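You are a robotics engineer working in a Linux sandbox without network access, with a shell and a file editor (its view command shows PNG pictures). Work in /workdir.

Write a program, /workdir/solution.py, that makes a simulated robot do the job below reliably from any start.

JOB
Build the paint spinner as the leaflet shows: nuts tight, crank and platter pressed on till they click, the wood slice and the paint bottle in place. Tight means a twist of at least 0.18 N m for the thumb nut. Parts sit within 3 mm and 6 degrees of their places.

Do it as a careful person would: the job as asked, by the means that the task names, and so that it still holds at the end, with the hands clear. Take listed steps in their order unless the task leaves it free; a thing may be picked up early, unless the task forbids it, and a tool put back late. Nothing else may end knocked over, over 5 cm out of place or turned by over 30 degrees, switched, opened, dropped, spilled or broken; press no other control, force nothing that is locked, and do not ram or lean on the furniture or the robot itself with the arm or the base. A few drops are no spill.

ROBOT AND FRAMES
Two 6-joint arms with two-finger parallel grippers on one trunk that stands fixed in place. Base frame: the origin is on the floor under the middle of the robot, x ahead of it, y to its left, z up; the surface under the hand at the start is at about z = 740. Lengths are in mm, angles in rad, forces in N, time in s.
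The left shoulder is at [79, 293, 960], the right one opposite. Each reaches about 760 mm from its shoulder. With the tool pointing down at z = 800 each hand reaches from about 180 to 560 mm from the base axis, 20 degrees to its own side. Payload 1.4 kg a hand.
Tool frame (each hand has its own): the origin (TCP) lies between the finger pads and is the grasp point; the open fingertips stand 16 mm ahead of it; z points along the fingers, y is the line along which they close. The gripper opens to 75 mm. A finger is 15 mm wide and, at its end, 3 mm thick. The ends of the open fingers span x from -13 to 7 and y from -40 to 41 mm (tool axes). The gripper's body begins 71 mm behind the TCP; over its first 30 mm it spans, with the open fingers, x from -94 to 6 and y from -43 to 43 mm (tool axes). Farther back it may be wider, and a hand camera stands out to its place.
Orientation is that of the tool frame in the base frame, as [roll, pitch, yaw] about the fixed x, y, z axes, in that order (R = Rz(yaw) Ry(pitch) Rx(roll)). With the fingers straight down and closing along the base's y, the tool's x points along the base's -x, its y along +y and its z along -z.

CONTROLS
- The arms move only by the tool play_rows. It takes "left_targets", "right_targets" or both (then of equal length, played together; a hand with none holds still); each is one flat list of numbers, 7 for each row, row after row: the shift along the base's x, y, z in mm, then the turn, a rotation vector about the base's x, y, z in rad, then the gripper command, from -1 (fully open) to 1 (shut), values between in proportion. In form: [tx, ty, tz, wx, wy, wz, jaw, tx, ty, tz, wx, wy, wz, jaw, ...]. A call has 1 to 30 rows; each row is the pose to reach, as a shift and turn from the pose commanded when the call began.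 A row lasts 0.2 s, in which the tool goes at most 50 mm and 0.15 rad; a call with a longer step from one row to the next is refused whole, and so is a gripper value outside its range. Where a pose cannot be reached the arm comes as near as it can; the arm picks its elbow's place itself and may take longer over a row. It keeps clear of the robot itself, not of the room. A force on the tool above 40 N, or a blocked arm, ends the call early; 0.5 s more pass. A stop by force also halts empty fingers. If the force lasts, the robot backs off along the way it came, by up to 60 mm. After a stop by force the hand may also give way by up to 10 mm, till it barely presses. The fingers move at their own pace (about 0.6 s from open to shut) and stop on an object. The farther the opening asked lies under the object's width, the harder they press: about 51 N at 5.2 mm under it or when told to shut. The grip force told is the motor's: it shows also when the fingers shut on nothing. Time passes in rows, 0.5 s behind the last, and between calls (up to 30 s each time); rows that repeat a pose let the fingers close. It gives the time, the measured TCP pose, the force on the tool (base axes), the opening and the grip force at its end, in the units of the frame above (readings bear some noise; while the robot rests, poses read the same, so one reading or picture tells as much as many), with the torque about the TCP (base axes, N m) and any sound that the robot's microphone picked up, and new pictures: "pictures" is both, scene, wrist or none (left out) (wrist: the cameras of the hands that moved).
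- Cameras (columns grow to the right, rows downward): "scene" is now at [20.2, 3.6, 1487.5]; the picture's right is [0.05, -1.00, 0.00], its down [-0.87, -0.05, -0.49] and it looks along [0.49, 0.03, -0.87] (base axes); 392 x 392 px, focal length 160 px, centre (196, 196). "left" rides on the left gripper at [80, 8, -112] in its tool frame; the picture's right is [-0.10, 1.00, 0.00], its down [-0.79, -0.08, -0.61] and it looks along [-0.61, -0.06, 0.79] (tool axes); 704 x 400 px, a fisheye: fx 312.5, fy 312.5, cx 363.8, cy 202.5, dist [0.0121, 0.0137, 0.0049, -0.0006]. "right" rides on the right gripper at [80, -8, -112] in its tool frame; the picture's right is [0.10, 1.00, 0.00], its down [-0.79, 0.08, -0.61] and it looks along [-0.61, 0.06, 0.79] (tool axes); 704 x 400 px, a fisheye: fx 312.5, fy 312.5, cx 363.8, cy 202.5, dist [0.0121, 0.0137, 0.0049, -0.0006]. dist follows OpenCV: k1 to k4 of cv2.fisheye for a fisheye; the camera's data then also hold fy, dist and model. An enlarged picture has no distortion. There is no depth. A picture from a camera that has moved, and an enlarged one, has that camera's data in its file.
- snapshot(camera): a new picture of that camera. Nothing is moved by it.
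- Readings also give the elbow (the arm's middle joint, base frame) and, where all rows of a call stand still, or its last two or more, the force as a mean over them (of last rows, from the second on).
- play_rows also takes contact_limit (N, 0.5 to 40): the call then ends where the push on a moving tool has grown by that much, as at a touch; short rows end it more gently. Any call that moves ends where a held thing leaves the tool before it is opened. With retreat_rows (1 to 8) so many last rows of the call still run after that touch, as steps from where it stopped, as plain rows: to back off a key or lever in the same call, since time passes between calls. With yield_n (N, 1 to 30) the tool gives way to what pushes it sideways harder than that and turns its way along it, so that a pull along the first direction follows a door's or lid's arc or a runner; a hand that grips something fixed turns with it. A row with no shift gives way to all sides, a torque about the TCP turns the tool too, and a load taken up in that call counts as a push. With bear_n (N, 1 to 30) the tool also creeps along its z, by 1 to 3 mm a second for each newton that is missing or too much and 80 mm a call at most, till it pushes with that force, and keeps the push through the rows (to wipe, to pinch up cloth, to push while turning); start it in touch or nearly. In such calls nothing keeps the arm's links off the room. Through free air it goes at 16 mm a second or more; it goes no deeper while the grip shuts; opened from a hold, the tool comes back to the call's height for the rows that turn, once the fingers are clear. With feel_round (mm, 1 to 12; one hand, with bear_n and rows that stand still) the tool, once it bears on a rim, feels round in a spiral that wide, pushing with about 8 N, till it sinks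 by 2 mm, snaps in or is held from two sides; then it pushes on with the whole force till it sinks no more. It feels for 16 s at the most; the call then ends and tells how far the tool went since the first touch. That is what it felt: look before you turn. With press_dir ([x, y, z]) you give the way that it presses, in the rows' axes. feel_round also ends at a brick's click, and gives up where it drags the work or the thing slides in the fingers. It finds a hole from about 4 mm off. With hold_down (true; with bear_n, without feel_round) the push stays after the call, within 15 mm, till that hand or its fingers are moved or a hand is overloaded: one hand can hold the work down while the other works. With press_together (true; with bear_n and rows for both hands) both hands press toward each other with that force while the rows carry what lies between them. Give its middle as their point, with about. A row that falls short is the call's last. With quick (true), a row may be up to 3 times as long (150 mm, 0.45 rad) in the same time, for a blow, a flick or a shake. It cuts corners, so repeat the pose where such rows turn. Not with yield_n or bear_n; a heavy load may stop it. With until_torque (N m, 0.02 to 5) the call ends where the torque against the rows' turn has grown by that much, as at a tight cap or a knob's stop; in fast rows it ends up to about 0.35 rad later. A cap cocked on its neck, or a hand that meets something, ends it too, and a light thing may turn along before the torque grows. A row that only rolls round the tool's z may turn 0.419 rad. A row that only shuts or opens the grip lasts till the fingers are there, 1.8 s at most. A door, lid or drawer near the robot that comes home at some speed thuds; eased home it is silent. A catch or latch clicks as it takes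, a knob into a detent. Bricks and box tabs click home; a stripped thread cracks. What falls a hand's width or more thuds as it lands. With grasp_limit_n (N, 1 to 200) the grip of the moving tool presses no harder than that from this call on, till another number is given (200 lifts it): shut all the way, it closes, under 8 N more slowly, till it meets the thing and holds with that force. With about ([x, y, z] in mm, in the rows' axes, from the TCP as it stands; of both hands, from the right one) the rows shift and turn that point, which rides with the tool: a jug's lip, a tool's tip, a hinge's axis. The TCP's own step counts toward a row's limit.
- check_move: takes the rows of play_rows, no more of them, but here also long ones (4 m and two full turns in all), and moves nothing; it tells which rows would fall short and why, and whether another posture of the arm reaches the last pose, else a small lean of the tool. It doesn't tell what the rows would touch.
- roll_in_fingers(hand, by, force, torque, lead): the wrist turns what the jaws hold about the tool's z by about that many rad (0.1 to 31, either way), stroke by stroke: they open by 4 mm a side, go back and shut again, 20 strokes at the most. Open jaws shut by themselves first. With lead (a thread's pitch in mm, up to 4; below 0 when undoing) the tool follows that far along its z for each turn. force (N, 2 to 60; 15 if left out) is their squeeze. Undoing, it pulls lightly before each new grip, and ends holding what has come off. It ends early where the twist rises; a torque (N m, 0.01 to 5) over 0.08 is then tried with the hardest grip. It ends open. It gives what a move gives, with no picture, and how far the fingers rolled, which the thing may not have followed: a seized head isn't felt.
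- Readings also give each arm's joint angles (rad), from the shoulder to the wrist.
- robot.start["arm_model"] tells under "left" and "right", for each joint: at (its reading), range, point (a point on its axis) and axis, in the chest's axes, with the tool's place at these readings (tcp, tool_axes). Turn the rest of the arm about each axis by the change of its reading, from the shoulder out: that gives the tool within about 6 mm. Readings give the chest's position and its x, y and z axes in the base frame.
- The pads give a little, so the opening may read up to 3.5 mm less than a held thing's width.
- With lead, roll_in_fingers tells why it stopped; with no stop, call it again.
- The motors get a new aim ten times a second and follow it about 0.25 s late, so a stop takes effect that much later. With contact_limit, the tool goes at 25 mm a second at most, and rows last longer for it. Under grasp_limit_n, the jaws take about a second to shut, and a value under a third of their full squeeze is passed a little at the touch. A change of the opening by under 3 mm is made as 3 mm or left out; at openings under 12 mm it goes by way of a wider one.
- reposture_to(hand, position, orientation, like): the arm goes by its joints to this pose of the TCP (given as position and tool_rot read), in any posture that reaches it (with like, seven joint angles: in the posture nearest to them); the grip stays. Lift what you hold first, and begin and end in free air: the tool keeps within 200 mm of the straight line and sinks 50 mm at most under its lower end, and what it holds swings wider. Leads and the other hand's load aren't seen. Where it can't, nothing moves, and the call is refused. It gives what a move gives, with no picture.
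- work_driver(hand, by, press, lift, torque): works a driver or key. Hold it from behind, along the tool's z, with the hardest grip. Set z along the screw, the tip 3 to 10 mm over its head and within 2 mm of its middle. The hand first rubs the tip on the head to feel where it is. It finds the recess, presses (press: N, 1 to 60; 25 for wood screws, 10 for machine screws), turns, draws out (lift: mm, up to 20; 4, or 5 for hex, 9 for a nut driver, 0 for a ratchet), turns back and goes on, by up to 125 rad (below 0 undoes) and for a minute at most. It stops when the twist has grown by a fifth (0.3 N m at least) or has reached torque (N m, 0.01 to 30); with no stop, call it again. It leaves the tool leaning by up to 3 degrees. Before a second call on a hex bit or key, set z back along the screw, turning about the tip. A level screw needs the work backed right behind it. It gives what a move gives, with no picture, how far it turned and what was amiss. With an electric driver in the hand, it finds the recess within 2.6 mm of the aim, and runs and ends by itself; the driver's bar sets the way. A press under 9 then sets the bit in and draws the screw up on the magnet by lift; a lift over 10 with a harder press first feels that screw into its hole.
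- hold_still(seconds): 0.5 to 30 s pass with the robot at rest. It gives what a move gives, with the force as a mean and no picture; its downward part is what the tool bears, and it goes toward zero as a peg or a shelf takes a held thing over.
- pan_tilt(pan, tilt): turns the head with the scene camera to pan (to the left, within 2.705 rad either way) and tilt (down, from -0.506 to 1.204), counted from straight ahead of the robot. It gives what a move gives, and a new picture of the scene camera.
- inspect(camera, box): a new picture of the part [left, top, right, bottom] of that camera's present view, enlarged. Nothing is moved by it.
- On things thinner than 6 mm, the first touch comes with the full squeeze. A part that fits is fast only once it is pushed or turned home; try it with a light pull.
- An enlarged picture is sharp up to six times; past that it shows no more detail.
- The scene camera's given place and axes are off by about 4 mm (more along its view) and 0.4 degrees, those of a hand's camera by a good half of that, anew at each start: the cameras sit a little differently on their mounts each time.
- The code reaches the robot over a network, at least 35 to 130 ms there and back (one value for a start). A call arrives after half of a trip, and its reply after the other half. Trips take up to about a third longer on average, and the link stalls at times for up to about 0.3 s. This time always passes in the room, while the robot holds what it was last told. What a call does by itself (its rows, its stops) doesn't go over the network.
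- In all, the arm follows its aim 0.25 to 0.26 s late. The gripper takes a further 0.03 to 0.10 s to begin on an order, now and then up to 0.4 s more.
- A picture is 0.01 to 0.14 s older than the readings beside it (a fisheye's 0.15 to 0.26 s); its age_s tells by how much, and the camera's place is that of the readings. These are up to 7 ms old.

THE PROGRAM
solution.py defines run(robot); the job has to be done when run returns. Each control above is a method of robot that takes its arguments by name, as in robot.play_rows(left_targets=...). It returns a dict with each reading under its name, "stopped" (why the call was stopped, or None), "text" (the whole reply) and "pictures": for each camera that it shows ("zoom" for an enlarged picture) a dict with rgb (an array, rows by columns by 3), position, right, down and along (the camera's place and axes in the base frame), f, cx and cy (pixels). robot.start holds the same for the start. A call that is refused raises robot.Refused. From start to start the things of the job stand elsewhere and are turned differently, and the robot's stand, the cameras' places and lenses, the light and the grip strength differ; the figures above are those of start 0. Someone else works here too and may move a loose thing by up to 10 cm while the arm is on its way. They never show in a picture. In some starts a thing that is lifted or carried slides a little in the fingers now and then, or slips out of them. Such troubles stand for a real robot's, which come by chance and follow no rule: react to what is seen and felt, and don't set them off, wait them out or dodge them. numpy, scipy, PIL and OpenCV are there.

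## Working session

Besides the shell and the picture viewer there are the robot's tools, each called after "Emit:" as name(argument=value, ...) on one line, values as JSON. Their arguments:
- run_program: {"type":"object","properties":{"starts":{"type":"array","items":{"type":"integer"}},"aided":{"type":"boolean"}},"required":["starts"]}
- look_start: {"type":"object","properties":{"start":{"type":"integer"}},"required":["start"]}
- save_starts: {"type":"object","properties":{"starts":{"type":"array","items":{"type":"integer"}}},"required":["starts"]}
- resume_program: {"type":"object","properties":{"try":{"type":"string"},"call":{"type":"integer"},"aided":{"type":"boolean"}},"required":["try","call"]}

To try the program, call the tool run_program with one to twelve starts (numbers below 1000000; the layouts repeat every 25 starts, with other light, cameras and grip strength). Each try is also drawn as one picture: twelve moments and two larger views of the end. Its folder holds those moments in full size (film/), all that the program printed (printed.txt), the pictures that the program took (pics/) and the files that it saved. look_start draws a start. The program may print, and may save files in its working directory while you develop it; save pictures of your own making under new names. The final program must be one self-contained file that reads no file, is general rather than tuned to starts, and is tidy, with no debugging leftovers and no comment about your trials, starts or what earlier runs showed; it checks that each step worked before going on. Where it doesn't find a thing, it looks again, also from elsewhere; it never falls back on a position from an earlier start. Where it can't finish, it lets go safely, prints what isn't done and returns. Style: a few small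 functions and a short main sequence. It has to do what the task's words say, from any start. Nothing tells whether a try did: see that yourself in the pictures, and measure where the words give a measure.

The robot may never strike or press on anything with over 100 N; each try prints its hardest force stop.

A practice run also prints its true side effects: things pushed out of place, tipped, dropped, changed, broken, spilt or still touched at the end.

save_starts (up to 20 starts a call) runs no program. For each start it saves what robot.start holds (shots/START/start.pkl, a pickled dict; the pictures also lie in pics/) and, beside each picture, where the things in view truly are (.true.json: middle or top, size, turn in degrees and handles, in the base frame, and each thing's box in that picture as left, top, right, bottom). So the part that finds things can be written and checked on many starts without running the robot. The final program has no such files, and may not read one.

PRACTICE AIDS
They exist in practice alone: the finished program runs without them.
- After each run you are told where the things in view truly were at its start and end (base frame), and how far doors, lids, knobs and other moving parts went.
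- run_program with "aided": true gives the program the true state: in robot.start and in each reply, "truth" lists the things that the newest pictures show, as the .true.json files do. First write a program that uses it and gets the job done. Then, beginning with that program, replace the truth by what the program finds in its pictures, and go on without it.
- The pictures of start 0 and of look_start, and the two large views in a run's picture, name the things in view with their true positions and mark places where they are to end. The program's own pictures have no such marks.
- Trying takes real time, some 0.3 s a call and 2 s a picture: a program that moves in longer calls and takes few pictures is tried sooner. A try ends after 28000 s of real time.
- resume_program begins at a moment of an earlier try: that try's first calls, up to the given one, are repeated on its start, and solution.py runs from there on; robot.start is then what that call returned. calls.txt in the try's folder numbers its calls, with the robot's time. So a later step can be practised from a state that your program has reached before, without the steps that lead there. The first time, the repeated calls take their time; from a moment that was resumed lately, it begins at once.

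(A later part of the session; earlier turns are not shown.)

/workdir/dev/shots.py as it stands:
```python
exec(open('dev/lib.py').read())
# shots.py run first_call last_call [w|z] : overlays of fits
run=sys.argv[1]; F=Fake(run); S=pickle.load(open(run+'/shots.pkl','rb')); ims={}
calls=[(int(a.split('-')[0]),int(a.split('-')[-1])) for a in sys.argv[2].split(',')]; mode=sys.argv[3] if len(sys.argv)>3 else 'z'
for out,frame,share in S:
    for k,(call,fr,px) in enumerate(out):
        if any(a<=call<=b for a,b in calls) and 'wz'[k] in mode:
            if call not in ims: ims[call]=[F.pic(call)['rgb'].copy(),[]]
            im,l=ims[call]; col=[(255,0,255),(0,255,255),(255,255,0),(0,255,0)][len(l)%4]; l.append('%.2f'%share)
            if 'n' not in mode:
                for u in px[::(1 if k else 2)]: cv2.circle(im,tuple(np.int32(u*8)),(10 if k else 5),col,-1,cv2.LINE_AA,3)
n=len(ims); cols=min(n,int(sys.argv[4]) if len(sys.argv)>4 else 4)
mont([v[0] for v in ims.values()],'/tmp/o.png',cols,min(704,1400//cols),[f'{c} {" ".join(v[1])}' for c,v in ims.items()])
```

Emit:
run_program(starts=[175,176,177,178,179,181,184,185,187,189,197,198])

```text
start 175: the program ran to its end; ended at 1781 s after 1030 calls; force stops 0; side effects: none; picture: runs/024_start175/film.png
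truly, at the start (base frame, mm): spinner base middle [520.0, 37.0, 770.0], turned 61.0 degrees; thick washer middle [249.0, 22.0, 744.0], turned 109.0 degrees; large gear middle [464.0, 450.0, 759.0], turned -46.0 degrees; thick washer middle [631.0, 250.0, 744.0], turned -103.0 degrees; medium gear middle [490.0, 245.0, 750.0], turned -15.0 degrees; thick washer middle [662.0, 420.0, 744.0], turned 92.0 degrees; small gear middle [319.0, 221.0, 759.0], turned -11.0 degrees; spacer sleeve middle [245.0, 187.0, 751.0], turned 36.0 degrees; spacer sleeve middle [390.0, 352.0, 751.0], turned -115.0 degrees; gear cover middle [327.0, 42.0, 746.0], turned -97.0 degrees; splash guard middle [459.0, -355.0, 757.0], turned -13.0 degrees; bare wood slice middle [469.0, -168.0, 748.0], turned -17.0 degrees; paint dropper bottle middle [379.0, -237.0, 779.0], turned 15.0 degrees; thumb nut middle [310.0, -211.0, 746.0], turned -124.0 degrees; thumb nut middle [278.0, -296.0, 746.0], turned 29.0 degrees; crank middle [555.0, -209.0, 759.0], turned 112.0 degrees
truly, at the end (base frame, mm): spinner base middle [434.0, 43.0, 770.0], turned 81.0 degrees; large gear middle [420.0, -15.0, 785.0], turned 153.0 degrees; gear cover middle [429.0, 45.0, 786.0], turned 81.0 degrees; splash guard middle [438.0, 93.0, 805.0], turned 66.0 degrees; bare wood slice middle [437.0, 93.0, 818.0], turned 18.0 degrees; paint dropper bottle middle [495.0, 147.0, 785.0], turned 134.0 degrees; thumb nut middle [448.0, 165.0, 794.0], turned -85.0 degrees; thumb nut middle [410.0, -76.0, 794.0], turned 35.0 degrees; crank middle [422.0, -4.0, 814.0], turned 81.0 degrees; platter middle [437.0, 92.0, 805.0], turned 110.0 degrees
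The paint spinner is built.
real time 3009, cpu 396, rss 410

start 176: the program ran to its end; ended at 1863 s after 1047 calls; force stops 0; side effects: none; picture: runs/024_start176/film.png
truly, at the start (base frame, mm): spinner base middle [470.0, 40.0, 770.0], turned -90.0 degrees; thick washer middle [581.0, 229.0, 744.0], turned 62.0 degrees; large gear middle [536.0, 327.0, 759.0], turned -133.0 degrees; thick washer middle [277.0, 42.0, 744.0], turned 75.0 degrees; medium gear middle [422.0, 333.0, 750.0], turned -171.0 degrees; thick washer middle [279.0, 236.0, 744.0], turned -171.0 degrees; small gear middle [267.0, 107.0, 759.0], turned -79.0 degrees; spacer sleeve middle [343.0, 278.0, 751.0], turned 26.0 degrees; spacer sleeve middle [626.0, 78.0, 751.0], turned 5.0 degrees; gear cover middle [363.0, 70.0, 746.0], turned 90.0 degrees; splash guard middle [535.0, -233.0, 757.0], turned -59.0 degrees; bare wood slice middle [326.0, -120.0, 748.0], turned 169.0 degrees; paint dropper bottle middle [412.0, -372.0, 779.0], turned 141.0 degrees; thumb nut middle [284.0, -251.0, 746.0], turned -150.0 degrees; thumb nut middle [497.0, -452.0, 746.0], turned 84.0 degrees; crank middle [278.0, -437.0, 759.0], turned 95.0 degrees
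truly, at the end (base frame, mm): spinner base middle [393.0, 84.0, 770.0], turned -89.0 degrees; large gear middle [397.0, 145.0, 785.0], turned 139.0 degrees; medium gear middle [397.0, 78.0, 776.0], turned 131.0 degrees; gear cover middle [397.0, 85.0, 786.0], turned -89.0 degrees; splash guard middle [397.0, 38.0, 805.0], turned -43.0 degrees; bare wood slice middle [398.0, 36.0, 818.0], turned -177.0 degrees; paint dropper bottle middle [352.0, -27.0, 785.0], turned -175.0 degrees; thumb nut middle [396.0, 207.0, 794.0], turned -103.0 degrees; thumb nut middle [399.0, -37.0, 794.0], turned 97.0 degrees; crank middle [398.0, 134.0, 814.0], turned -84.0 degrees; platter middle [398.0, 36.0, 805.0], turned -35.0 degrees
Setback: the washer is not where it was
The paint spinner is built.
real time 3307, cpu 446, rss 425

start 177: the program ran to its end; ended at 1862 s after 1131 calls; force stops 0; side effects: none; picture: runs/024_start177/film.png
truly, at the start (base frame, mm): spinner base middle [496.0, 71.0, 770.0], turned -95.0 degrees; thick washer middle [297.0, 183.0, 744.0], turned 76.0 degrees; large gear middle [514.0, 357.0, 759.0], turned -27.0 degrees; thick washer middle [336.0, 525.0, 744.0], turned -70.0 degrees; medium gear middle [395.0, 319.0, 750.0], turned 24.0 degrees; thick washer middle [342.0, 409.0, 744.0], turned -120.0 degrees; small gear middle [543.0, 501.0, 759.0], turned 90.0 degrees; spacer sleeve middle [604.0, 171.0, 751.0], turned 49.0 degrees; spacer sleeve middle [632.0, 374.0, 751.0], turned -107.0 degrees; gear cover middle [365.0, 111.0, 746.0], turned -96.0 degrees; splash guard middle [603.0, -203.0, 757.0], turned 99.0 degrees; bare wood slice middle [373.0, -246.0, 748.0], turned 162.0 degrees; paint dropper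 bottle middle [483.0, -193.0, 779.0], turned -174.0 degrees; thumb nut middle [334.0, -69.0, 746.0], turned -32.0 degrees; thumb nut middle [472.0, -145.0, 746.0], turned -64.0 degrees; crank middle [614.0, -357.0, 759.0], turned 84.0 degrees
truly, at the end (base frame, mm): spinner base middle [406.0, 97.0, 770.0], turned -108.0 degrees; large gear middle [429.0, 153.0, 785.0], turned -59.0 degrees; medium gear middle [408.0, 90.0, 776.0], turned -36.0 degrees; gear cover middle [409.0, 95.0, 786.0], turned -108.0 degrees; splash guard middle [395.0, 50.0, 805.0], turned 155.0 degrees; bare wood slice middle [395.0, 49.0, 818.0], turned -152.0 degrees; paint dropper bottle middle [331.0, 5.0, 785.0], turned -170.0 degrees; thumb nut middle [448.0, 212.0, 794.0], turned -4.0 degrees; thumb nut middle [373.0, -20.0, 794.0], turned -63.0 degrees; crank middle [425.0, 142.0, 814.0], turned -107.0 degrees; platter middle [395.0, 49.0, 805.0], turned 17.0 degrees
Setback: the sleeve is not where it was
Setback: the wood slice does not sit well
The paint spinner is built.
real time 3324, cpu 456, rss 414

start 178: the program ran to its end; ended at 512 s after 379 calls; force stops 0; side effects: none; picture: runs/024_start178/film.png
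truly, at the start (base frame, mm): spinner base middle [628.0, -23.0, 770.0], turned -97.0 degrees; thick washer middle [501.0, 168.0, 744.0], turned 1.0 degrees; large gear middle [675.0, 269.0, 759.0], turned 83.0 degrees; thick washer middle [561.0, 393.0, 744.0], turned -118.0 degrees; medium gear middle [565.0, 173.0, 750.0], turned -82.0 degrees; thick washer middle [715.0, 352.0, 744.0], turned -38.0 degrees; small gear middle [535.0, 295.0, 759.0], turned 107.0 degrees; spacer sleeve middle [409.0, 246.0, 751.0], turned -54.0 degrees; spacer sleeve middle [669.0, 192.0, 751.0], turned 147.0 degrees; gear cover middle [441.0, -17.0, 746.0], turned 111.0 degrees; splash guard middle [657.0, -271.0, 757.0], turned 143.0 degrees; bare wood slice middle [542.0, -501.0, 748.0], turned -3.0 degrees; paint dropper bottle middle [443.0, -307.0, 779.0], turned 138.0 degrees; thumb nut middle [588.0, -403.0, 746.0], turned -134.0 degrees; thumb nut middle [603.0, -515.0, 746.0], turned 173.0 degrees; crank middle [448.0, -405.0, 759.0], turned -62.0 degrees
truly, at the end (base frame, mm): spinner base middle [412.0, -7.0, 770.0], turned -97.0 degrees; large gear middle [675.0, 269.0, 759.0], turned 83.0 degrees; medium gear middle [565.0, 173.0, 750.0], turned -82.0 degrees; thick washer middle [717.0, 347.0, 744.0], turned -35.0 degrees; small gear middle [535.0, 295.0, 759.0], turned 107.0 degrees; spacer sleeve middle [669.0, 192.0, 751.0], turned 147.0 degrees; gear cover middle [382.0, -449.0, 746.0], turned 96.0 degrees; splash guard middle [657.0, -271.0, 757.0], turned 143.0 degrees; bare wood slice middle [542.0, -501.0, 748.0], turned -3.0 degrees; paint dropper bottle middle [443.0, -307.0, 779.0], turned 138.0 degrees; thumb nut middle [588.0, -403.0, 746.0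], turned -134.0 degrees; thumb nut middle [603.0, -515.0, 746.0], turned 173.0 degrees; crank middle [448.0, -405.0, 759.0], turned -62.0 degrees; platter middle [518.0, -294.0, 750.0], turned 168.0 degrees
Setback: the cover is not where it was
Setback: the washer is not where it was
Setback: the washer is not where it was
Setback: the washer is not where it was
Setback: the washer is not where it was
Setback: the washer is not where it was
Setback: the washer is not where it was
Setback: the washer is not where it was
Not finished: the washer is not where it was. Not fitted: washer, large gear, medium gear, small gear, sleeve, sleeve, cover, thumb nut, thumb nut, crank, splash guard, platter, wood slice, paint bottle.
real time 1154, cpu 188, rss 424

start 179: the program ran to its end; ended at 1839 s after 1135 calls; force stops 0; side effects: none; picture: runs/024_start179/film.png
truly, at the start (base frame, mm): spinner base middle [505.0, -15.0, 770.0], turned -94.0 degrees; thick washer middle [438.0, 371.0, 744.0], turned 143.0 degrees; large gear middle [604.0, 290.0, 759.0], turned 82.0 degrees; thick washer middle [547.0, 440.0, 744.0], turned 110.0 degrees; medium gear middle [669.0, -8.0, 750.0], turned 152.0 degrees; thick washer middle [305.0, 80.0, 744.0], turned 132.0 degrees; small gear middle [318.0, 339.0, 759.0], turned -68.0 degrees; spacer sleeve middle [460.0, 287.0, 751.0], turned 118.0 degrees; spacer sleeve middle [516.0, 340.0, 751.0], turned -45.0 degrees; gear cover middle [377.0, 13.0, 746.0], turned -88.0 degrees; splash guard middle [633.0, -368.0, 757.0], turned -86.0 degrees; bare wood slice middle [648.0, -152.0, 748.0], turned 130.0 degrees; paint dropper bottle middle [456.0, -296.0, 779.0], turned -104.0 degrees; thumb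 nut middle [484.0, -437.0, 746.0], turned 101.0 degrees; thumb nut middle [417.0, -421.0, 746.0], turned -124.0 degrees; crank middle [344.0, -215.0, 759.0], turned 67.0 degrees
truly, at the end (base frame, mm): spinner base middle [407.0, -19.0, 770.0], turned -97.0 degrees; large gear middle [420.0, 40.0, 785.0], turned 56.0 degrees; medium gear middle [411.0, -25.0, 776.0], turned 177.0 degrees; small gear middle [407.0, -68.0, 785.0], turned -115.0 degrees; spacer sleeve middle [397.0, -140.0, 769.0], turned -90.0 degrees; gear cover middle [412.0, -20.0, 786.0], turned -97.0 degrees; splash guard middle [407.0, -67.0, 805.0], turned -135.0 degrees; bare wood slice middle [407.0, -68.0, 818.0], turned 149.0 degrees; paint dropper bottle middle [352.0, -124.0, 785.0], turned -76.0 degrees; thumb nut middle [397.0, -140.0, 794.0], turned 96.0 degrees; thumb nut middle [428.0, 102.0, 794.0], turned -86.0 degrees; crank middle [419.0, 29.0, 814.0], turned -97.0 degrees; platter middle [407.0, -68.0, 805.0], turned -39.0 degrees
Setback: stopped in row 5 (right hand): the held thing left the tool; the commanded pose is now the measured one
The paint spinner is built.
real time 3115, cpu 425, rss 444

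start 181: the program ran to its end; ended at 1882 s after 1097 calls; force stops 0; side effects: none; picture: runs/024_start181/film.png
truly, at the start (base frame, mm): spinner base middle [519.0, 122.0, 770.0], turned -101.0 degrees; thick washer middle [337.0, 445.0, 744.0], turned -79.0 degrees; large gear middle [702.0, 288.0, 759.0], turned -173.0 degrees; thick washer middle [286.0, 34.0, 744.0], turned 4.0 degrees; medium gear middle [416.0, 441.0, 750.0], turned 118.0 degrees; thick washer middle [338.0, 190.0, 744.0], turned 136.0 degrees; small gear middle [576.0, 366.0, 759.0], turned -25.0 degrees; spacer sleeve middle [270.0, 285.0, 751.0], turned 122.0 degrees; spacer sleeve middle [356.0, 302.0, 751.0], turned -59.0 degrees; gear cover middle [360.0, -26.0, 746.0], turned 94.0 degrees; splash guard middle [523.0, -155.0, 757.0], turned -90.0 degrees; bare wood slice middle [627.0, -353.0, 748.0], turned 60.0 degrees; paint dropper bottle middle [457.0, -403.0, 779.0], turned 66.0 degrees; thumb nut middle [478.0, -246.0, 746.0], turned 89.0 degrees; thumb nut middle [427.0, -212.0, 746.0], turned 166.0 degrees; crank middle [360.0, -334.0, 759.0], turned -54.0 degrees
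truly, at the end (base frame, mm): spinner base middle [412.0, 90.0, 770.0], turned -103.0 degrees; large gear middle [431.0, 147.0, 785.0], turned 167.0 degrees; medium gear middle [416.0, 82.0, 776.0], turned 28.0 degrees; gear cover middle [417.0, 89.0, 786.0], turned -103.0 degrees; splash guard middle [407.0, 41.0, 805.0], turned -25.0 degrees; bare wood slice middle [406.0, 42.0, 818.0], turned 104.0 degrees; paint dropper bottle middle [345.0, -9.0, 785.0], turned 106.0 degrees; thumb nut middle [389.0, -30.0, 794.0], turned 62.0 degrees; thumb nut middle [445.0, 207.0, 794.0], turned -120.0 degrees; crank middle [428.0, 137.0, 814.0], turned -106.0 degrees; platter middle [406.0, 41.0, 805.0], turned -163.0 degrees
Setback: the sleeve is not where it was
Setback: the fingers do not get round the platter
The paint spinner is built.
real time 3204, cpu 455, rss 404

start 184: the program ran to its end; ended at 732 s after 487 calls; force stops 0; side effects: none; picture: runs/024_start184/film.png
truly, at the start (base frame, mm): spinner base middle [485.0, -93.0, 770.0], turned -97.0 degrees; thick washer middle [325.0, -208.0, 744.0], turned -136.0 degrees; large gear middle [519.0, 408.0, 759.0], turned -148.0 degrees; thick washer middle [403.0, 292.0, 744.0], turned 111.0 degrees; medium gear middle [311.0, 267.0, 750.0], turned -97.0 degrees; thick washer middle [549.0, 140.0, 744.0], turned 50.0 degrees; small gear middle [589.0, 208.0, 759.0], turned -152.0 degrees; spacer sleeve middle [660.0, 57.0, 751.0], turned -26.0 degrees; spacer sleeve middle [377.0, 158.0, 751.0], turned 167.0 degrees; gear cover middle [318.0, -10.0, 746.0], turned -97.0 degrees; splash guard middle [518.0, -391.0, 757.0], turned -116.0 degrees; bare wood slice middle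 [289.0, -525.0, 748.0], turned -116.0 degrees; paint dropper bottle middle [638.0, -351.0, 779.0], turned 88.0 degrees; thumb nut middle [480.0, -285.0, 746.0], turned 82.0 degrees; thumb nut middle [350.0, -290.0, 746.0], turned 58.0 degrees; crank middle [324.0, -360.0, 759.0], turned 85.0 degrees
truly, at the end (base frame, mm): spinner base middle [432.0, -20.0, 770.0], turned -97.0 degrees; large gear middle [444.0, 39.0, 785.0], turned 174.0 degrees; medium gear middle [436.0, -27.0, 776.0], turned -22.0 degrees; small gear middle [431.0, -69.0, 785.0], turned 158.0 degrees; spacer sleeve middle [335.0, -222.0, 748.0], turned -180.0 degrees; gear cover middle [318.0, -10.0, 746.0], turned -97.0 degrees; splash guard middle [518.0, -391.0, 757.0], turned -116.0 degrees; bare wood slice middle [289.0, -525.0, 748.0], turned -116.0 degrees; paint dropper bottle middle [638.0, -351.0, 779.0], turned 88.0 degrees; thumb nut middle [480.0, -285.0, 746.0], turned 82.0 degrees; thumb nut middle [350.0, -290.0, 746.0], turned 58.0 degrees; crank middle [324.0, -360.0, 759.0], turned 85.0 degrees; platter middle [563.0, -548.0, 750.0], turned 41.0 degrees
Setback: stopped in row 7 (right hand): the held thing left the tool; the commanded pose is now the measured one
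Setback: stopped in row 20 (left hand): the held thing left the tool; the commanded pose is now the measured one
Setback: no sleeve is to be seen
Setback: no sleeve is to be seen
Setback: no sleeve is to be seen
Setback: no sleeve is to be seen
Setback: no sleeve is to be seen
Setback: no sleeve is to be seen
Not finished: no sleeve is to be seen. Not fitted: sleeve, cover, thumb nut, thumb nut, crank, splash guard, platter, wood slice, paint bottle.
real time 1562, cpu 264, rss 434

start 185: the program ran to its end; ended at 1859 s after 1090 calls; force stops 0; side effects: none; picture: runs/024_start185/film.png
truly, at the start (base frame, mm): spinner base middle [470.0, -10.0, 770.0], turned -90.0 degrees; thick washer middle [344.0, -69.0, 744.0], turned 178.0 degrees; large gear middle [442.0, 384.0, 759.0], turned 168.0 degrees; thick washer middle [592.0, -7.0, 744.0], turned 163.0 degrees; medium gear middle [355.0, 224.0, 750.0], turned -168.0 degrees; thick washer middle [573.0, 421.0, 744.0], turned -165.0 degrees; small gear middle [257.0, 176.0, 759.0], turned 117.0 degrees; spacer sleeve middle [605.0, 174.0, 751.0], turned 93.0 degrees; spacer sleeve middle [341.0, 105.0, 751.0], turned 68.0 degrees; gear cover middle [284.0, -31.0, 746.0], turned -89.0 degrees; splash guard middle [677.0, -363.0, 757.0], turned 84.0 degrees; bare wood slice middle [350.0, -152.0, 748.0], turned 173.0 degrees; paint dropper bottle middle [567.0, -194.0, 779.0], turned 119.0 degrees; thumb nut middle [582.0, -333.0, 746.0], turned -132.0 degrees; thumb nut middle [419.0, -213.0, 746.0], turned -10.0 degrees; crank middle [479.0, -261.0, 759.0], turned -109.0 degrees
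truly, at the end (base frame, mm): spinner base middle [413.0, -16.0, 770.0], turned -103.0 degrees; large gear middle [431.0, 42.0, 785.0], turned 27.0 degrees; medium gear middle [416.0, -23.0, 776.0], turned -98.0 degrees; small gear middle [407.0, -64.0, 785.0], turned 74.0 degrees; spacer sleeve middle [390.0, -135.0, 769.0], turned 44.0 degrees; gear cover middle [418.0, -18.0, 786.0], turned -103.0 degrees; splash guard middle [408.0, -65.0, 805.0], turned 106.0 degrees; bare wood slice middle [408.0, -65.0, 818.0], turned 149.0 degrees; paint dropper bottle middle [347.0, -116.0, 785.0], turned 141.0 degrees; thumb nut middle [445.0, 102.0, 794.0], turned -118.0 degrees; thumb nut middle [391.0, -136.0, 794.0], turned -30.0 degrees; crank middle [429.0, 31.0, 814.0], turned -103.0 degrees; platter middle [407.0, -64.0, 805.0], turned -28.0 degrees
Setback: the washer is not where it was
The paint spinner is built.
real time 3275, cpu 453, rss 400

start 187: the program ran to its end; ended at 1674 s after 989 calls; force stops 0; side effects: none; picture: runs/024_start187/film.png
truly, at the start (base frame, mm): spinner base middle [520.0, -15.0, 770.0], turned -83.0 degrees; thick washer middle [399.0, 240.0, 744.0], turned -108.0 degrees; large gear middle [432.0, 393.0, 759.0], turned -58.0 degrees; thick washer middle [314.0, 372.0, 744.0], turned -47.0 degrees; medium gear middle [577.0, 219.0, 750.0], turned -96.0 degrees; thick washer middle [470.0, 165.0, 744.0], turned 27.0 degrees; small gear middle [468.0, 262.0, 759.0], turned 142.0 degrees; spacer sleeve middle [637.0, 368.0, 751.0], turned -107.0 degrees; gear cover middle [387.0, -21.0, 746.0], turned -89.0 degrees; splash guard middle [501.0, -376.0, 757.0], turned 77.0 degrees; bare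 wood slice middle [369.0, -321.0, 748.0], turned 36.0 degrees; paint dropper bottle middle [608.0, -260.0, 779.0], turned -45.0 degrees; thumb nut middle [332.0, -196.0, 746.0], turned -175.0 degrees; thumb nut middle [419.0, -242.0, 746.0], turned 26.0 degrees; crank middle [378.0, -450.0, 759.0], turned -91.0 degrees; platter middle [659.0, -138.0, 750.0], turned -80.0 degrees
truly, at the end (base frame, mm): spinner base middle [417.0, -36.0, 770.0], turned -88.0 degrees; large gear middle [421.0, 24.0, 785.0], turned -57.0 degrees; medium gear middle [422.0, -42.0, 776.0], turned -142.0 degrees; small gear middle [424.0, -84.0, 785.0], turned 96.0 degrees; spacer sleeve middle [426.0, -157.0, 769.0], turned 115.0 degrees; gear cover middle [423.0, -35.0, 786.0], turned -88.0 degrees; splash guard middle [425.0, -84.0, 805.0], turned 158.0 degrees; bare wood slice middle [423.0, -84.0, 818.0], turned 21.0 degrees; paint dropper bottle middle [378.0, -149.0, 785.0], turned -6.0 degrees; thumb nut middle [426.0, -157.0, 794.0], turned 130.0 degrees; thumb nut middle [419.0, 87.0, 794.0], turned 25.0 degrees; crank middle [421.0, 13.0, 814.0], turned -88.0 degrees
The paint spinner is built.
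real time 2940, cpu 395, rss 375

start 189: the program ran to its end; ended at 1898 s after 1106 calls; force stops 0; side effects: none; picture: runs/024_start189/film.png
truly, at the start (base frame, mm): spinner base middle [489.0, 96.0, 770.0], turned 87.0 degrees; thick washer middle [702.0, 146.0, 744.0], turned -29.0 degrees; large gear middle [430.0, 564.0, 759.0], turned 76.0 degrees; thick washer middle [526.0, 432.0, 744.0], turned 124.0 degrees; medium gear middle [686.0, 533.0, 750.0], turned -72.0 degrees; thick washer middle [313.0, 124.0, 744.0], turned -151.0 degrees; small gear middle [588.0, 335.0, 759.0], turned -152.0 degrees; spacer sleeve middle [576.0, 431.0, 751.0], turned 167.0 degrees; spacer sleeve middle [508.0, 297.0, 751.0], turned 156.0 degrees; gear cover middle [367.0, 82.0, 746.0], turned -91.0 degrees; splash guard middle [624.0, -167.0, 757.0], turned -159.0 degrees; bare wood slice middle [501.0, -220.0, 748.0], turned -22.0 degrees; paint dropper bottle middle [338.0, -230.0, 779.0], turned 119.0 degrees; thumb nut middle [434.0, -259.0, 746.0], turned 24.0 degrees; thumb nut middle [284.0, -237.0, 746.0], turned -117.0 degrees; crank middle [656.0, 47.0, 759.0], turned 1.0 degrees
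truly, at the end (base frame, mm): spinner base middle [404.0, 81.0, 770.0], turned 84.0 degrees; large gear middle [393.0, 22.0, 785.0], turned 71.0 degrees; gear cover middle [399.0, 80.0, 786.0], turned 84.0 degrees; splash guard middle [405.0, 128.0, 805.0], turned -122.0 degrees; bare wood slice middle [405.0, 129.0, 818.0], turned 32.0 degrees; paint dropper bottle middle [457.0, 188.0, 785.0], turned -171.0 degrees; thumb nut middle [387.0, -40.0, 794.0], turned 39.0 degrees; thumb nut middle [411.0, 203.0, 794.0], turned -79.0 degrees; crank middle [394.0, 33.0, 814.0], turned 87.0 degrees; platter middle [404.0, 129.0, 805.0], turned -89.0 degrees
The paint spinner is built.
real time 3192, cpu 429, rss 422

start 197: the program ran to its end; ended at 1684 s after 1061 calls; force stops 0; side effects: none; picture: runs/024_start197/film.png
truly, at the start (base frame, mm): spinner base middle [559.0, -213.0, 770.0], turned -12.0 degrees; thick washer middle [341.0, 7.0, 744.0], turned -39.0 degrees; large gear middle [475.0, -31.0, 759.0], turned 59.0 degrees; thick washer middle [631.0, 256.0, 744.0], turned -160.0 degrees; medium gear middle [558.0, 129.0, 750.0], turned -68.0 degrees; thick washer middle [377.0, 269.0, 744.0], turned -133.0 degrees; small gear middle [659.0, 31.0, 759.0], turned -78.0 degrees; spacer sleeve middle [446.0, 81.0, 751.0], turned 108.0 degrees; spacer sleeve middle [594.0, 11.0, 751.0], turned 103.0 degrees; gear cover middle [375.0, -160.0, 746.0], turned -90.0 degrees; splash guard middle [654.0, -537.0, 757.0], turned 144.0 degrees; bare wood slice middle [428.0, -608.0, 748.0], turned -136.0 degrees; paint dropper bottle middle [536.0, -402.0, 779.0], turned -123.0 degrees; thumb nut middle [315.0, -391.0, 746.0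], turned 103.0 degrees; thumb nut middle [483.0, -480.0, 746.0], turned -41.0 degrees; crank middle [314.0, -243.0, 759.0], turned 71.0 degrees
truly, at the end (base frame, mm): spinner base middle [418.0, -191.0, 770.0], turned -54.0 degrees; large gear middle [387.0, -140.0, 785.0], turned -8.0 degrees; thick washer middle [451.0, -227.0, 762.0], turned 126.0 degrees; medium gear middle [426.0, -193.0, 776.0], turned 178.0 degrees; small gear middle [451.0, -227.0, 785.0], turned -89.0 degrees; spacer sleeve middle [350.0, -91.0, 769.0], turned -67.0 degrees; spacer sleeve middle [494.0, -287.0, 769.0], turned 22.0 degrees; gear cover middle [422.0, -188.0, 786.0], turned -54.0 degrees; splash guard middle [654.0, -537.0, 757.0], turned 144.0 degrees; bare wood slice middle [428.0, -608.0, 748.0], turned -136.0 degrees; paint dropper bottle middle [536.0, -402.0, 779.0], turned -123.0 degrees; thumb nut middle [350.0, -90.0, 794.0], turned 111.0 degrees; thumb nut middle [494.0, -287.0, 794.0], turned 52.0 degrees; crank middle [314.0, -243.0, 759.0], turned 71.0 degrees; platter middle [400.0, -481.0, 750.0], turned 23.0 degrees
Setback: the sleeve is not where it was
Setback: stopped in row 4 (right hand): the held thing left the tool; the commanded pose is now the measured one
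Setback: the thumb nut does not sit well
Setback: no thumb nut is to be seen
Setback: no thumb nut is to be seen
Setback: no thumb nut is to be seen
Setback: the thumb nut does not sit well
Setback: the thumb nut does not sit well
Setback: the thumb nut does not sit well
Not finished: the thumb nut does not sit well. Not fitted: thumb nut, crank, splash guard, platter, wood slice, paint bottle.
real time 2778, cpu 452, rss 427

start 198: the program ran to its end; ended at 1810 s after 1033 calls; force stops 0; side effects: none; picture: runs/024_start198/film.png
truly, at the start (base frame, mm): spinner base middle [526.0, 173.0, 770.0], turned -4.0 degrees; thick washer middle [399.0, 332.0, 744.0], turned -12.0 degrees; large gear middle [624.0, 462.0, 759.0], turned 57.0 degrees; thick washer middle [394.0, 495.0, 744.0], turned 70.0 degrees; medium gear middle [464.0, 372.0, 750.0], turned -97.0 degrees; thick washer middle [535.0, 301.0, 744.0], turned -159.0 degrees; small gear middle [365.0, 577.0, 759.0], turned 152.0 degrees; spacer sleeve middle [382.0, 384.0, 751.0], turned 13.0 degrees; spacer sleeve middle [335.0, 420.0, 751.0], turned -9.0 degrees; gear cover middle [311.0, 186.0, 746.0], turned -96.0 degrees; splash guard middle [603.0, -71.0, 757.0], turned -76.0 degrees; bare wood slice middle [432.0, -105.0, 748.0], turned 118.0 degrees; paint dropper bottle middle [661.0, -203.0, 779.0], turned 45.0 degrees; thumb nut middle [300.0, -118.0, 746.0], turned -131.0 degrees; thumb nut middle [418.0, -184.0, 746.0], turned 143.0 degrees; crank middle [299.0, -43.0, 759.0], turned 78.0 degrees
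truly, at the end (base frame, mm): spinner base middle [391.0, 134.0, 770.0], turned 36.0 degrees; large gear middle [340.0, 102.0, 785.0], turned 7.0 degrees; gear cover middle [388.0, 136.0, 786.0], turned 36.0 degrees; splash guard middle [428.0, 165.0, 805.0], turned -69.0 degrees; bare wood slice middle [428.0, 166.0, 818.0], turned 142.0 degrees; paint dropper bottle middle [507.0, 166.0, 785.0], turned 136.0 degrees; thumb nut middle [487.0, 210.0, 794.0], turned -101.0 degrees; crank middle [349.0, 109.0, 814.0], turned 36.0 degrees; platter middle [428.0, 166.0, 805.0], turned 144.0 degrees
The paint spinner is built.
real time 3122, cpu 421, rss 430
```

```bash
cd /workdir; s=178; n=$(grep -n "SETBACK the washer" runs/024_start$s/notes.txt | head -1 | cut -d: -f1); sed -n "$((n-10)),\$p" runs/024_start$s/notes.txt | cut -c1-150 | head -60
```

```text
 184   settle [-1.5 -0.9 -1.2] [-0.1  0.1 -0.1] [-0.1  2.7 -7.9 -2.  -0.9  0. ]
 187   fix 187 ((119), 119) [-16.    2.1   1.3] [-2.2 -0.3  0.8]
 188   see washer [-0.2 -0.2  0. ] -0.73 ev0.50 0.85
 189   settle [-3.9  0.4 -4.4] [0.  0.7 0. ] [-0.1  2.7 -7.9 -2.  -0.9  0. ]
 190   settle [-2.9  0.1 -3.9] [ 0.   0.5 -0. ] [ 0.1  1.8 -3.8 -2.6 -0.7 -0.3]
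 191   settle [-2.5  0.1 -3.5] [0.1 0.5 0.1] [ 0.1  1.3 -0.6 -3.7 -0.8 -0.5]
 192   settle [-1.5 -0.6 -2.2] [-0.1  0.3  0.1] [ 0.1  1.1  1.7 -4.2 -0.3 -0.7]
 193  width 20.40 54.00 [1.3, -0.1, 0.3]
 195   fix 195 ((42), 42) [-17.4   1.4   0.5] [-2.6 -0.   0.9]
 196   see washer [0.8 0.3 0.2] -0.32 ev0.15 0.82
 196 SETBACK the washer is not where it was
 196 RETRY 2
 210 survey 16 [408.2  -5.7] -97.12
 210 CARRY washer left 50.00 False [710.6 353.5] [ 380. -210.] 12.60
 213   fix 213 ((158), 159) [-16.2   3.4   1.2] [-2.3  0.4  1.1]
 214   see washer [-0.1  0.3  0.1] -1.21 ev0.57 0.87
 215   settle [1.  0.1 2.5] [-0.2 -0.  -0.2] [-0.   1.1  2.9 -4.  -0.2 -0.2]
 218   fix 218 ((62), 62) [-15.9   3.5   1.3] [-2.4  0.2  1. ]
 219   see washer [0.3 0.2 0.1] -0.21 ev0.33 0.85
 220   settle [ 0.9 -0.3 -0.3] [-0.1 -0.1  0. ] [-0.   1.1  2.9 -4.  -0.2 -0.2]
 221  width 20.40 54.10 [-3.2, -0.8, 1.2]
 223   NO FIX 223
 224   see washer [ 0.8  0.4 -0.1] -0.47 ev0.12 0.86
 224 SETBACK the washer is not where it was
 224 RETRY 3
 238 survey 16 [408.2  -5.7] -97.11
 238 CARRY washer left 47.00 False [710.8 352.9] [ 380. -210.] 13.08
 241   fix 241 ((178), 180) [-16.6   4.6   1.1] [-2.3  0.1  1. ]
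 242   see washer [-0.1  0.3  0.2] -0.39 ev0.59 0.84
 243   settle [-1.7 -0.4 -0.8] [-0.2  0.6 -0.1] [-0.   1.1  2.9 -4.  -0.2 -0.2]
 246   fix 246 ((104), 106) [-16.4   5.2   2. ] [-2.1 -0.1  1. ]
 247   see washer [-0.3 -0.1 -0. ] -0.04 ev0.51 0.85
 248   settle [ 1.1  0.  -0.2] [-0.1 -0.2 -0. ] [-0.   1.1  2.9 -4.  -0.2 -0.2]
 249  width 20.40 53.90 [-0.5, -0.3, 1.0]
 251   fix 251 ((47), 47) [-16.6   4.5   1.8] [-2.2 -0.   0.9]
 252   see washer [ 0.8 -0.5  0. ] 0.10 ev0.15 0.83
 252 SETBACK the washer is not where it was
 252 RETRY 4
 266 survey 16 [408.2  -5.7] -97.10
 266 CARRY washer left 53.00 False [711.6 352.6] [ 400. -210.] 13.76
 269   fix 269 ((105), 105) [-15.8   4.7   1.8] [-2.2  0.   1. ]
 270   see washer [-0.   0.   0.1] -0.17 ev0.48 0.86
 271   settle [1.2 0.7 2.2] [ 0.  -0.2 -0.1] [-0.   1.1  2.9 -4.  -0.2 -0.2]
 274   NO FIX 274
 275   see washer [0.6 0.4 0.1] -0.26 ev0.24 0.85
 276   settle [-0.9  0.  -0.4] [ 0.  -0.1 -0.3] [-0.   1.1  2.9 -4.  -0.2 -0.2]
 277  width 20.40 54.60 [-2.9, 0.3, 1.5]
 279   NO FIX 279
 280   see washer [-1.4  0.2  0. ] 0.03 ev0.18 0.76
 280 SETBACK the washer is not where it was
 280 RETRY 5
 294 survey 16 [408.2  -5.7] -97.09
 294 CARRY washer left 50.00 False [711.8 350.8] [ 380. -210.] 13.99
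 297   fix 297 ((148), 149) [-16.3   4.    1.2] [-2.3  0.4  1. ]
 298   see washer [0.  0.3 0.1] -0.74 ev0.57 0.86
 299   settle [-0.4 -1.2 -0.5] [-0.2  0.1 -0.3] [-0.   1.1  2.9 -4.  -0.2 -0.2]
 302   fix 302 ((70), 70) [-16.9   3.3   1.3] [-2.4 -0.3  0.8]
 303   see washer [-0.  -0.4  0.2] 0.08 ev0.37 0.85
 304   settle [-2.5 -0.4 -2. ] [-0.   0.1  0.1] [-0.   1.1  2.9 -4.  -0.2 -0.2]
 305   settle [-1.5  0.  -0.9] [-0.1  0.8 -0.1] [-0.1 -0.5  7.5 -6.5 -0.   0.1]
```

```bash
cd /workdir; s=197; n=$(grep -n "SETBACK stopped" runs/024_start$s/notes.txt | head -1 | cut -d: -f1); sed -n "$((n-14)),\$p" runs/024_start$s/notes.txt | grep -v "settle\|fix\|see base" | cut -c1-150 | head -70; grep -n -B12 "SETBACK stopped" runs/024_start184/notes.txt | grep "CARRY\|TEXT\|picked\|width" | cut -c1-150;  grep -n -B12 "SETBACK stopped" runs/024_start179/notes.txt | grep "CARRY\|TEXT\|picked\|width" | cut -c1-150
```

```text
 602 CHECKPOINT 9 resume call 602
 602 CARRY thumb nut right 0.00 True [ 481.9 -473.6] [343.1 -90.1] 1.23
 606   see thumb nut [0.7 0.2 0.3] -9.19 ev0.71 0.82
 611   see thumb nut [-0.1  0.1  0.1] -0.05 ev0.67 0.87
 614  width 23.70 57.90 [0.8, -0.9, 1.4]
 617   see thumb nut [0.5 1.8 0.1] -4.36 ev0.64 0.85
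 617  picked [ 1.7  0.2 -0.8] [-0.   0.3  4.2]
 618   TEXT stopped in row 4 (right hand): the held thing left the tool; the commanded pose is now the measured one
 618 SETBACK stopped in row 4 (right hand): the held thing left the tool; the commanded pose is now the measured one
 618 RETRY 2
 632 survey 9 [ 415.4 -188.4] -51.28
 632 WORK point to push on right 0.00 0.89
 636  SEATED thumb nut [-0.1 -0.1 14.4] 0.91 -20.81 0.05
 636 CARRY thumb nut right 10.00 True [ 313.3 -386.1] [343.  -89.6] 1.81
 640   see thumb nut [-0.1  0.2  0.4] -1.23 ev0.66 0.88
 645   see thumb nut [-0.2 -0.1  0.2] -0.19 ev0.72 0.90
 647  width 23.90 58.40 [0.3, 0.5, -0.1]
 650   see thumb nut [-0.2  0.2  0.1] 0.21 ev0.70 0.94
 650  picked [-0.8  0.2 -1.7] [-0.   0.1 -0.5]
 654   grasp [-0.3 -0.   0.5] [-0.  -0.  -0.1] 0.90 23.90
 654  hover [-5.   4.  23.8] [-0.3  0.  -0.3]
 660   grasp [ 0.   0.  -0.1] [-0.1 -0.1 -0.2] 0.91 23.90
 660  hover [0.  0.4 7.3] [-0.   0.   0.4]
 661   sink [-0.9 -0.2  0.1] [-0.3, 0.1, 2.2]
 667  SEATED thumb nut [-0.3 -0.2  5.8] 0.33 3.93 0.69
 668 CHECKPOINT 10 resume call 668
 668 WORK thumb nut right 0.00 2.20
 672  SEATED thumb nut [ 0.  -0.3  6. ] 0.04 -0.03 0.81
 674   stroke 24.40 [-1.8  0.1 -1.1] [0.4, 0.5, 2.2] [ 0.1  0.2 -0.1]
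 675   stroked False 24.40 [ 0.3 -0.6 77.3] [ 0.6 -1.9 -0.6] [1.5, -0.5, 1.4] [ 2.5 -2.3  0.4]
 680   stroke 22.90 [-1.6  0.2 -1. ] [0.3, -0.1, 3.0] [ 0.2  0.  -0.1]
 681   stroked False 22.90 [ 0.2 -0.5 77.5] [ 0.2 -2.  -0.8] [2.8, 0.1, -0.1] [0.1 0.  0.4]
 686   stroke 24.40 [-1.3  0.  -0.7] [0.1, 0.7, 1.9] [ 0.2  0.1 -0.3]
 687   stroked False 24.20 [ 0.4 -0.3 77.2] [ 0.6 -1.  -0.2] [-0.4, 0.2, 0.7] [ 2.2 -1.4  0.4]
 693  SEATED thumb nut [-0.1 -0.4  5. ] 0.33 3.61 0.76
 695   stroke 24.70 [-0.5  0.8 -0.4] [-0.9, -1.2, 1.1] [0.7 0.  0. ]
 696   stroked False 24.70 [ 0.2 -0.1 77.5] [ 1.7 -1.2  0.3] [0.4, -1.1, -0.4] [ 0.3 -0.6  0.3]
 702   stroke 22.90 [-1.4 -0.7 -1.7] [-1.7, -0.8, -0.7] [ 0.3 -0.1 -0.1]
 703   stroked False 22.90 [ 0.6 -1.  77.5] [-0.6 -3.2 -0.9] [2.1, 0.6, 0.5] [-0.8  0.4  0.8]
 708   stroke 24.20 [-0.  -0.4  1.2] [0.5, -0.8, 0.8] [ 0.8 -0.3  0.3]
 709   stroked False 24.20 [ 0.2 -0.3 77.5] [ 0.  -0.9  1.5] [3.0, 2.2, -0.5] [-2.9  2.2  0.4]
 715  SEATED thumb nut [-0.  -0.1  4. ] 0.43 1.18 0.73
 718   stroke 24.70 [-0.2 -0.6 -0.3] [-0.5, -1.3, 0.9] [ 0.  -0.6 -0.1]
 719   stroked False 24.70 [ 0.6 -0.3 77.3] [ 0.4 -1.6  0.5] [0.0, -1.1, 0.5] [ 2.  -2.7  0.4]
 724   stroke 23.70 [-1.  -0.  -0.1] [0.3, -0.1, 1.9] [0.5 0.5 0. ]
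 725   stroked False 23.10 [ 0.5 -0.2 77.2] [ 0.8 -0.7  0.5] [2.7, 2.2, -0.3] [ 0.4 -0.2  0.7]
 731   stroke 24.20 [-0.7 -0.1 -0.6] [-0.3, 0.4, 2.4] [ 1.   0.9 -0.1]
 732   stroked False 24.20 [ 0.6 -0.1 77.3] [ 0.7 -1.   0.2] [0.2, -0.1, -0.2] [ 1.6 -2.   0.4]
 738  SEATED thumb nut [-0.  -0.4  2.7] 0.55 0.57 0.70
 741   stroke 24.70 [1.4 0.5 1.2] [0.0, -0.3, 1.1] [-0.2  0.5 -0.3]
 742   stroked False 24.70 [ 0.3 -0.2 77.2] [ 1.6 -1.6  1.7] [0.9, 0.6, 0.2] [ 1.6 -3.2 -0.1]
 747   stroke 23.70 [-0.6  0.4 -0.3] [-0.3, -0.3, 2.6] [0.  1.6 0.3]
 748   stroked False 23.10 [ 0.4 -0.1 77.1] [ 1.  -1.5  0.3] [0.3, 0.0, 0.9] [ 1.2 -2.6  0.9]
 753   stroke 24.20 [0.4 0.6 0.6] [-0.8, -0.5, 0.8] [ 1.3 -2.1 -0.3]
 754   stroked False 24.20 [ 0.2 -0.1 77.3] [ 1.  -0.   1.2] [2.2, 0.6, 0.5] [0.3 0.4 0.4]
 760  SEATED thumb nut [-0.  -0.1  1.5] 0.56 -0.27 0.72
 762   stroke 24.70 [-0.   0.   0.2] [0.0, 0.2, 1.8] [0.3 0.4 0.1]
 764   stroked False 24.70 [ 0.6 -0.4 77.5] [-0.  -0.6  0.7] [2.3, 0.6, 1.6] [ 0.8 -1.9  0.2]
 769   stroke 23.70 [-0.2 -0.8 -0.9] [0.4, 0.2, 2.9] [ 0.3  0.2 -0.2]
 771   stroked False 22.90 [ 0.4 -0.6 77.5] [-0.3 -0.7  0.1] [1.5, 1.4, 0.4] [-1.3  0.4  0.6]
 776   stroke 24.40 [ 0.1 -0.2  1.7] [0.3, -0.7, 1.3] [ 0.   0.9 -0.3]
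 778   TEXT stopped in row 11 (right hand): the torque grew by the amount asked; the commanded pose is now the measured one
 779   turn 1.72 [-0.1 -0.3  0.3] [-1.9  1.3  1.8] [2.1, 1.2, -0.9]
 780   turn 3.44 [-0.1 -0.3  0.6] [-0.1  0.   3. ] [0.8, 1.0, -0.9]
 781   turn 5.16 [ 0.  -0.2  1.8] [ 1.8 -1.2  3.7] [0.2, 0.1, -0.7]
 782   turn 6.88 [-0.  -0.2  3.4] [ 2.2 -1.1  4.2] [0.8, -0.5, 0.0]
 783   turn 8.59 [ 0.1 -0.2  4.9] [ 2.4 -1.   4.4] [1.5, 0.0, -0.5]
 783   stroked True 22.90 [ 0.8 -1.1 40.2] [-2.6 -2.1  1.3] [1.5, 0.0, -0.5] [ 2.4 -1.   4.4]
 788  SEATED thumb nut [-0.1 -0.1  0.2] 0.46 -9.93 0.74
 790 CHECKPOINT 10 resume call 790
11-  24  width 7.50 49.90 [0.4, -0.1, 1.3]
14-  27  picked [-2.2  0.3 -1.8] [-0.2 -0.5 -0.1]
18-  31   TEXT stopped in row 7 (right hand): the held thing left the tool; the commanded pose is now the measured one
267- 358  width 16.40 50.10 [1.4, 0.2, 0.8]
270- 361  picked [-2.2  0.2  0. ] [-0.1  0.3  0. ]
271- 362   TEXT stopped in row 20 (left hand): the held thing left the tool; the commanded pose is now the measured one
12-  26  width 41.20 52.70 [-1.9, -1.7, 1.7]
15-  29  picked [-0.5  0.3 -0.8] [ 0.3 -0.1  0.1]
16-  30   TEXT stopped in row 5 (right hand): the held thing left the tool; the commanded pose is now the measured one
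```

```bash
cd /workdir; s=197; sed -n '/^ 790 CHECK/,$p' runs/024_start$s/notes.txt | grep -v "settle\|fix\|see base" | cut -c1-150 | head -50; python3 dev/shots.py runs/024_start197 611,645,660,667,793-860 z 5; cp /tmp/o.png /tmp/o1.png; python3 dev/shots.py runs/024_start178 188,196,219,224 wz 4
```

```text
 790 CHECKPOINT 10 resume call 790
 790 CARRY thumb nut right 10.00 True [ 498.3 -429.1] [ 493.3 -279.3] 2.09
 794   see thumb nut [ 1.6 -3.7 -0.9] -2.03 ev0.61 0.52
 799   see thumb nut [ 0.1  0.1 -0.9] 0.10 ev0.56 0.63
 801  width 24.70 58.20 [-0.6, 0.7, 1.5]
 804   see thumb nut [ 0.1 -0.3 -0.6] 1.86 ev0.43 0.73
 804  picked [-1.3 -0.1 -1.3] [-0.4 -0.  -1.7]
 808   grasp [-1.2  0.2  1.7] [-0.1 -0.5 -0.2] 0.83 24.70
 808  hover [-0.5 -0.8 19.7] [ 0.1 -0.8  0.5]
 815   grasp [-0.1  0.   0.2] [ 0.1 -0.1  0.1] 0.81 24.70
 815  hover [-1.9 -0.6  4.2] [-0.3  0.1 -0.2]
 819   grasp [-0.1 -0.   0.2] [-0.  0.  0.] 0.82 24.70
 819  hover [ 1.3 -0.8  9.3] [-0.3 -0.2  0. ]
 824   grasp [-0.  0. -0.] [ 0.  -0.1 -0. ] 0.81 24.70
 824  hover [0.1 0.4 5.8] [0.  0.2 0.3]
 825   sink [-0.9 -0.7  2.7] [-0.9, -0.4, 3.8]
 826   sink [-0.7 -1.   2.2] [-0.3, -0.5, 7.7]
 828   circled [ 0.2 -0.6 -8.4] [1.9, -0.3, 0.5]
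 834  SEATED thumb nut [-0.2  0.1  7.8] 0.76 -0.30 0.02
 834 SETBACK the thumb nut does not sit well
 834 RETRY 2
 848 survey 7 [ 415.7 -184.8] -53.08
 848 WORK point to push on right 0.00 1.07
 852  SEATED thumb nut [-0.  -0.2  5.4] 0.59 0.29 0.25
 852 SETBACK no thumb nut is to be seen
 852 RETRY 3
 866 survey 7 [ 415.8 -184.8] -53.08
 866 WORK point to push on right 10.00 1.87
 870  SEATED thumb nut [-0.  -0.1  4. ] 4.16 0.68 0.17
 870 SETBACK no thumb nut is to be seen
 870 RETRY 4
 884 survey 7 [ 415.7 -184.8] -53.07
 884 WORK point to push on right 0.00 2.47
 888  SEATED thumb nut [ 0.1 -0.3  5.2] 0.35 -0.71 0.22
 888 SETBACK no thumb nut is to be seen
 888 RETRY 5
 902 survey 7 [ 415.7 -184.8] -53.07
 902 WORK point to push on right 12.00 2.88
 906  SEATED thumb nut [ 0.5 -0.3  2.6] 3.96 7.75 0.52
 906 CARRY thumb nut right 12.00 True [ 493.1 -279.8] [ 493.1 -279.1] 2.35
 910   see thumb nut [-1.7 -0.6 -0.5] -6.70 ev0.61 0.44
 915   see thumb nut [-0.1  0.3 -0.6] -3.06 ev0.61 0.47
 917  width 24.70 57.50 [-3.0, 0.0, 1.2]
 920   see thumb nut [ 0.1 -0.  -0.2] -3.09 ev0.49 0.47
 920  picked [-0.2 -0.4 -0.9] [-0.4  0.2  3.2]
 924   grasp [-2.6  1.1  5.7] [-2.7  1.9 -2.7] 0.73 24.70
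 924  hover [ 0.5 -0.4 13.9] [2.9 1.8 2.3]
 928   grasp [-0.1  0.1  0.1] [-0.5 -0.1 -0.9] 0.76 24.70
 928  hover [0.9 2.  4.1] [1.  0.1 1.1]
 934   grasp [-0.  0.  0.] [-0.1 -0.1 -0.2] 0.75 24.70
```

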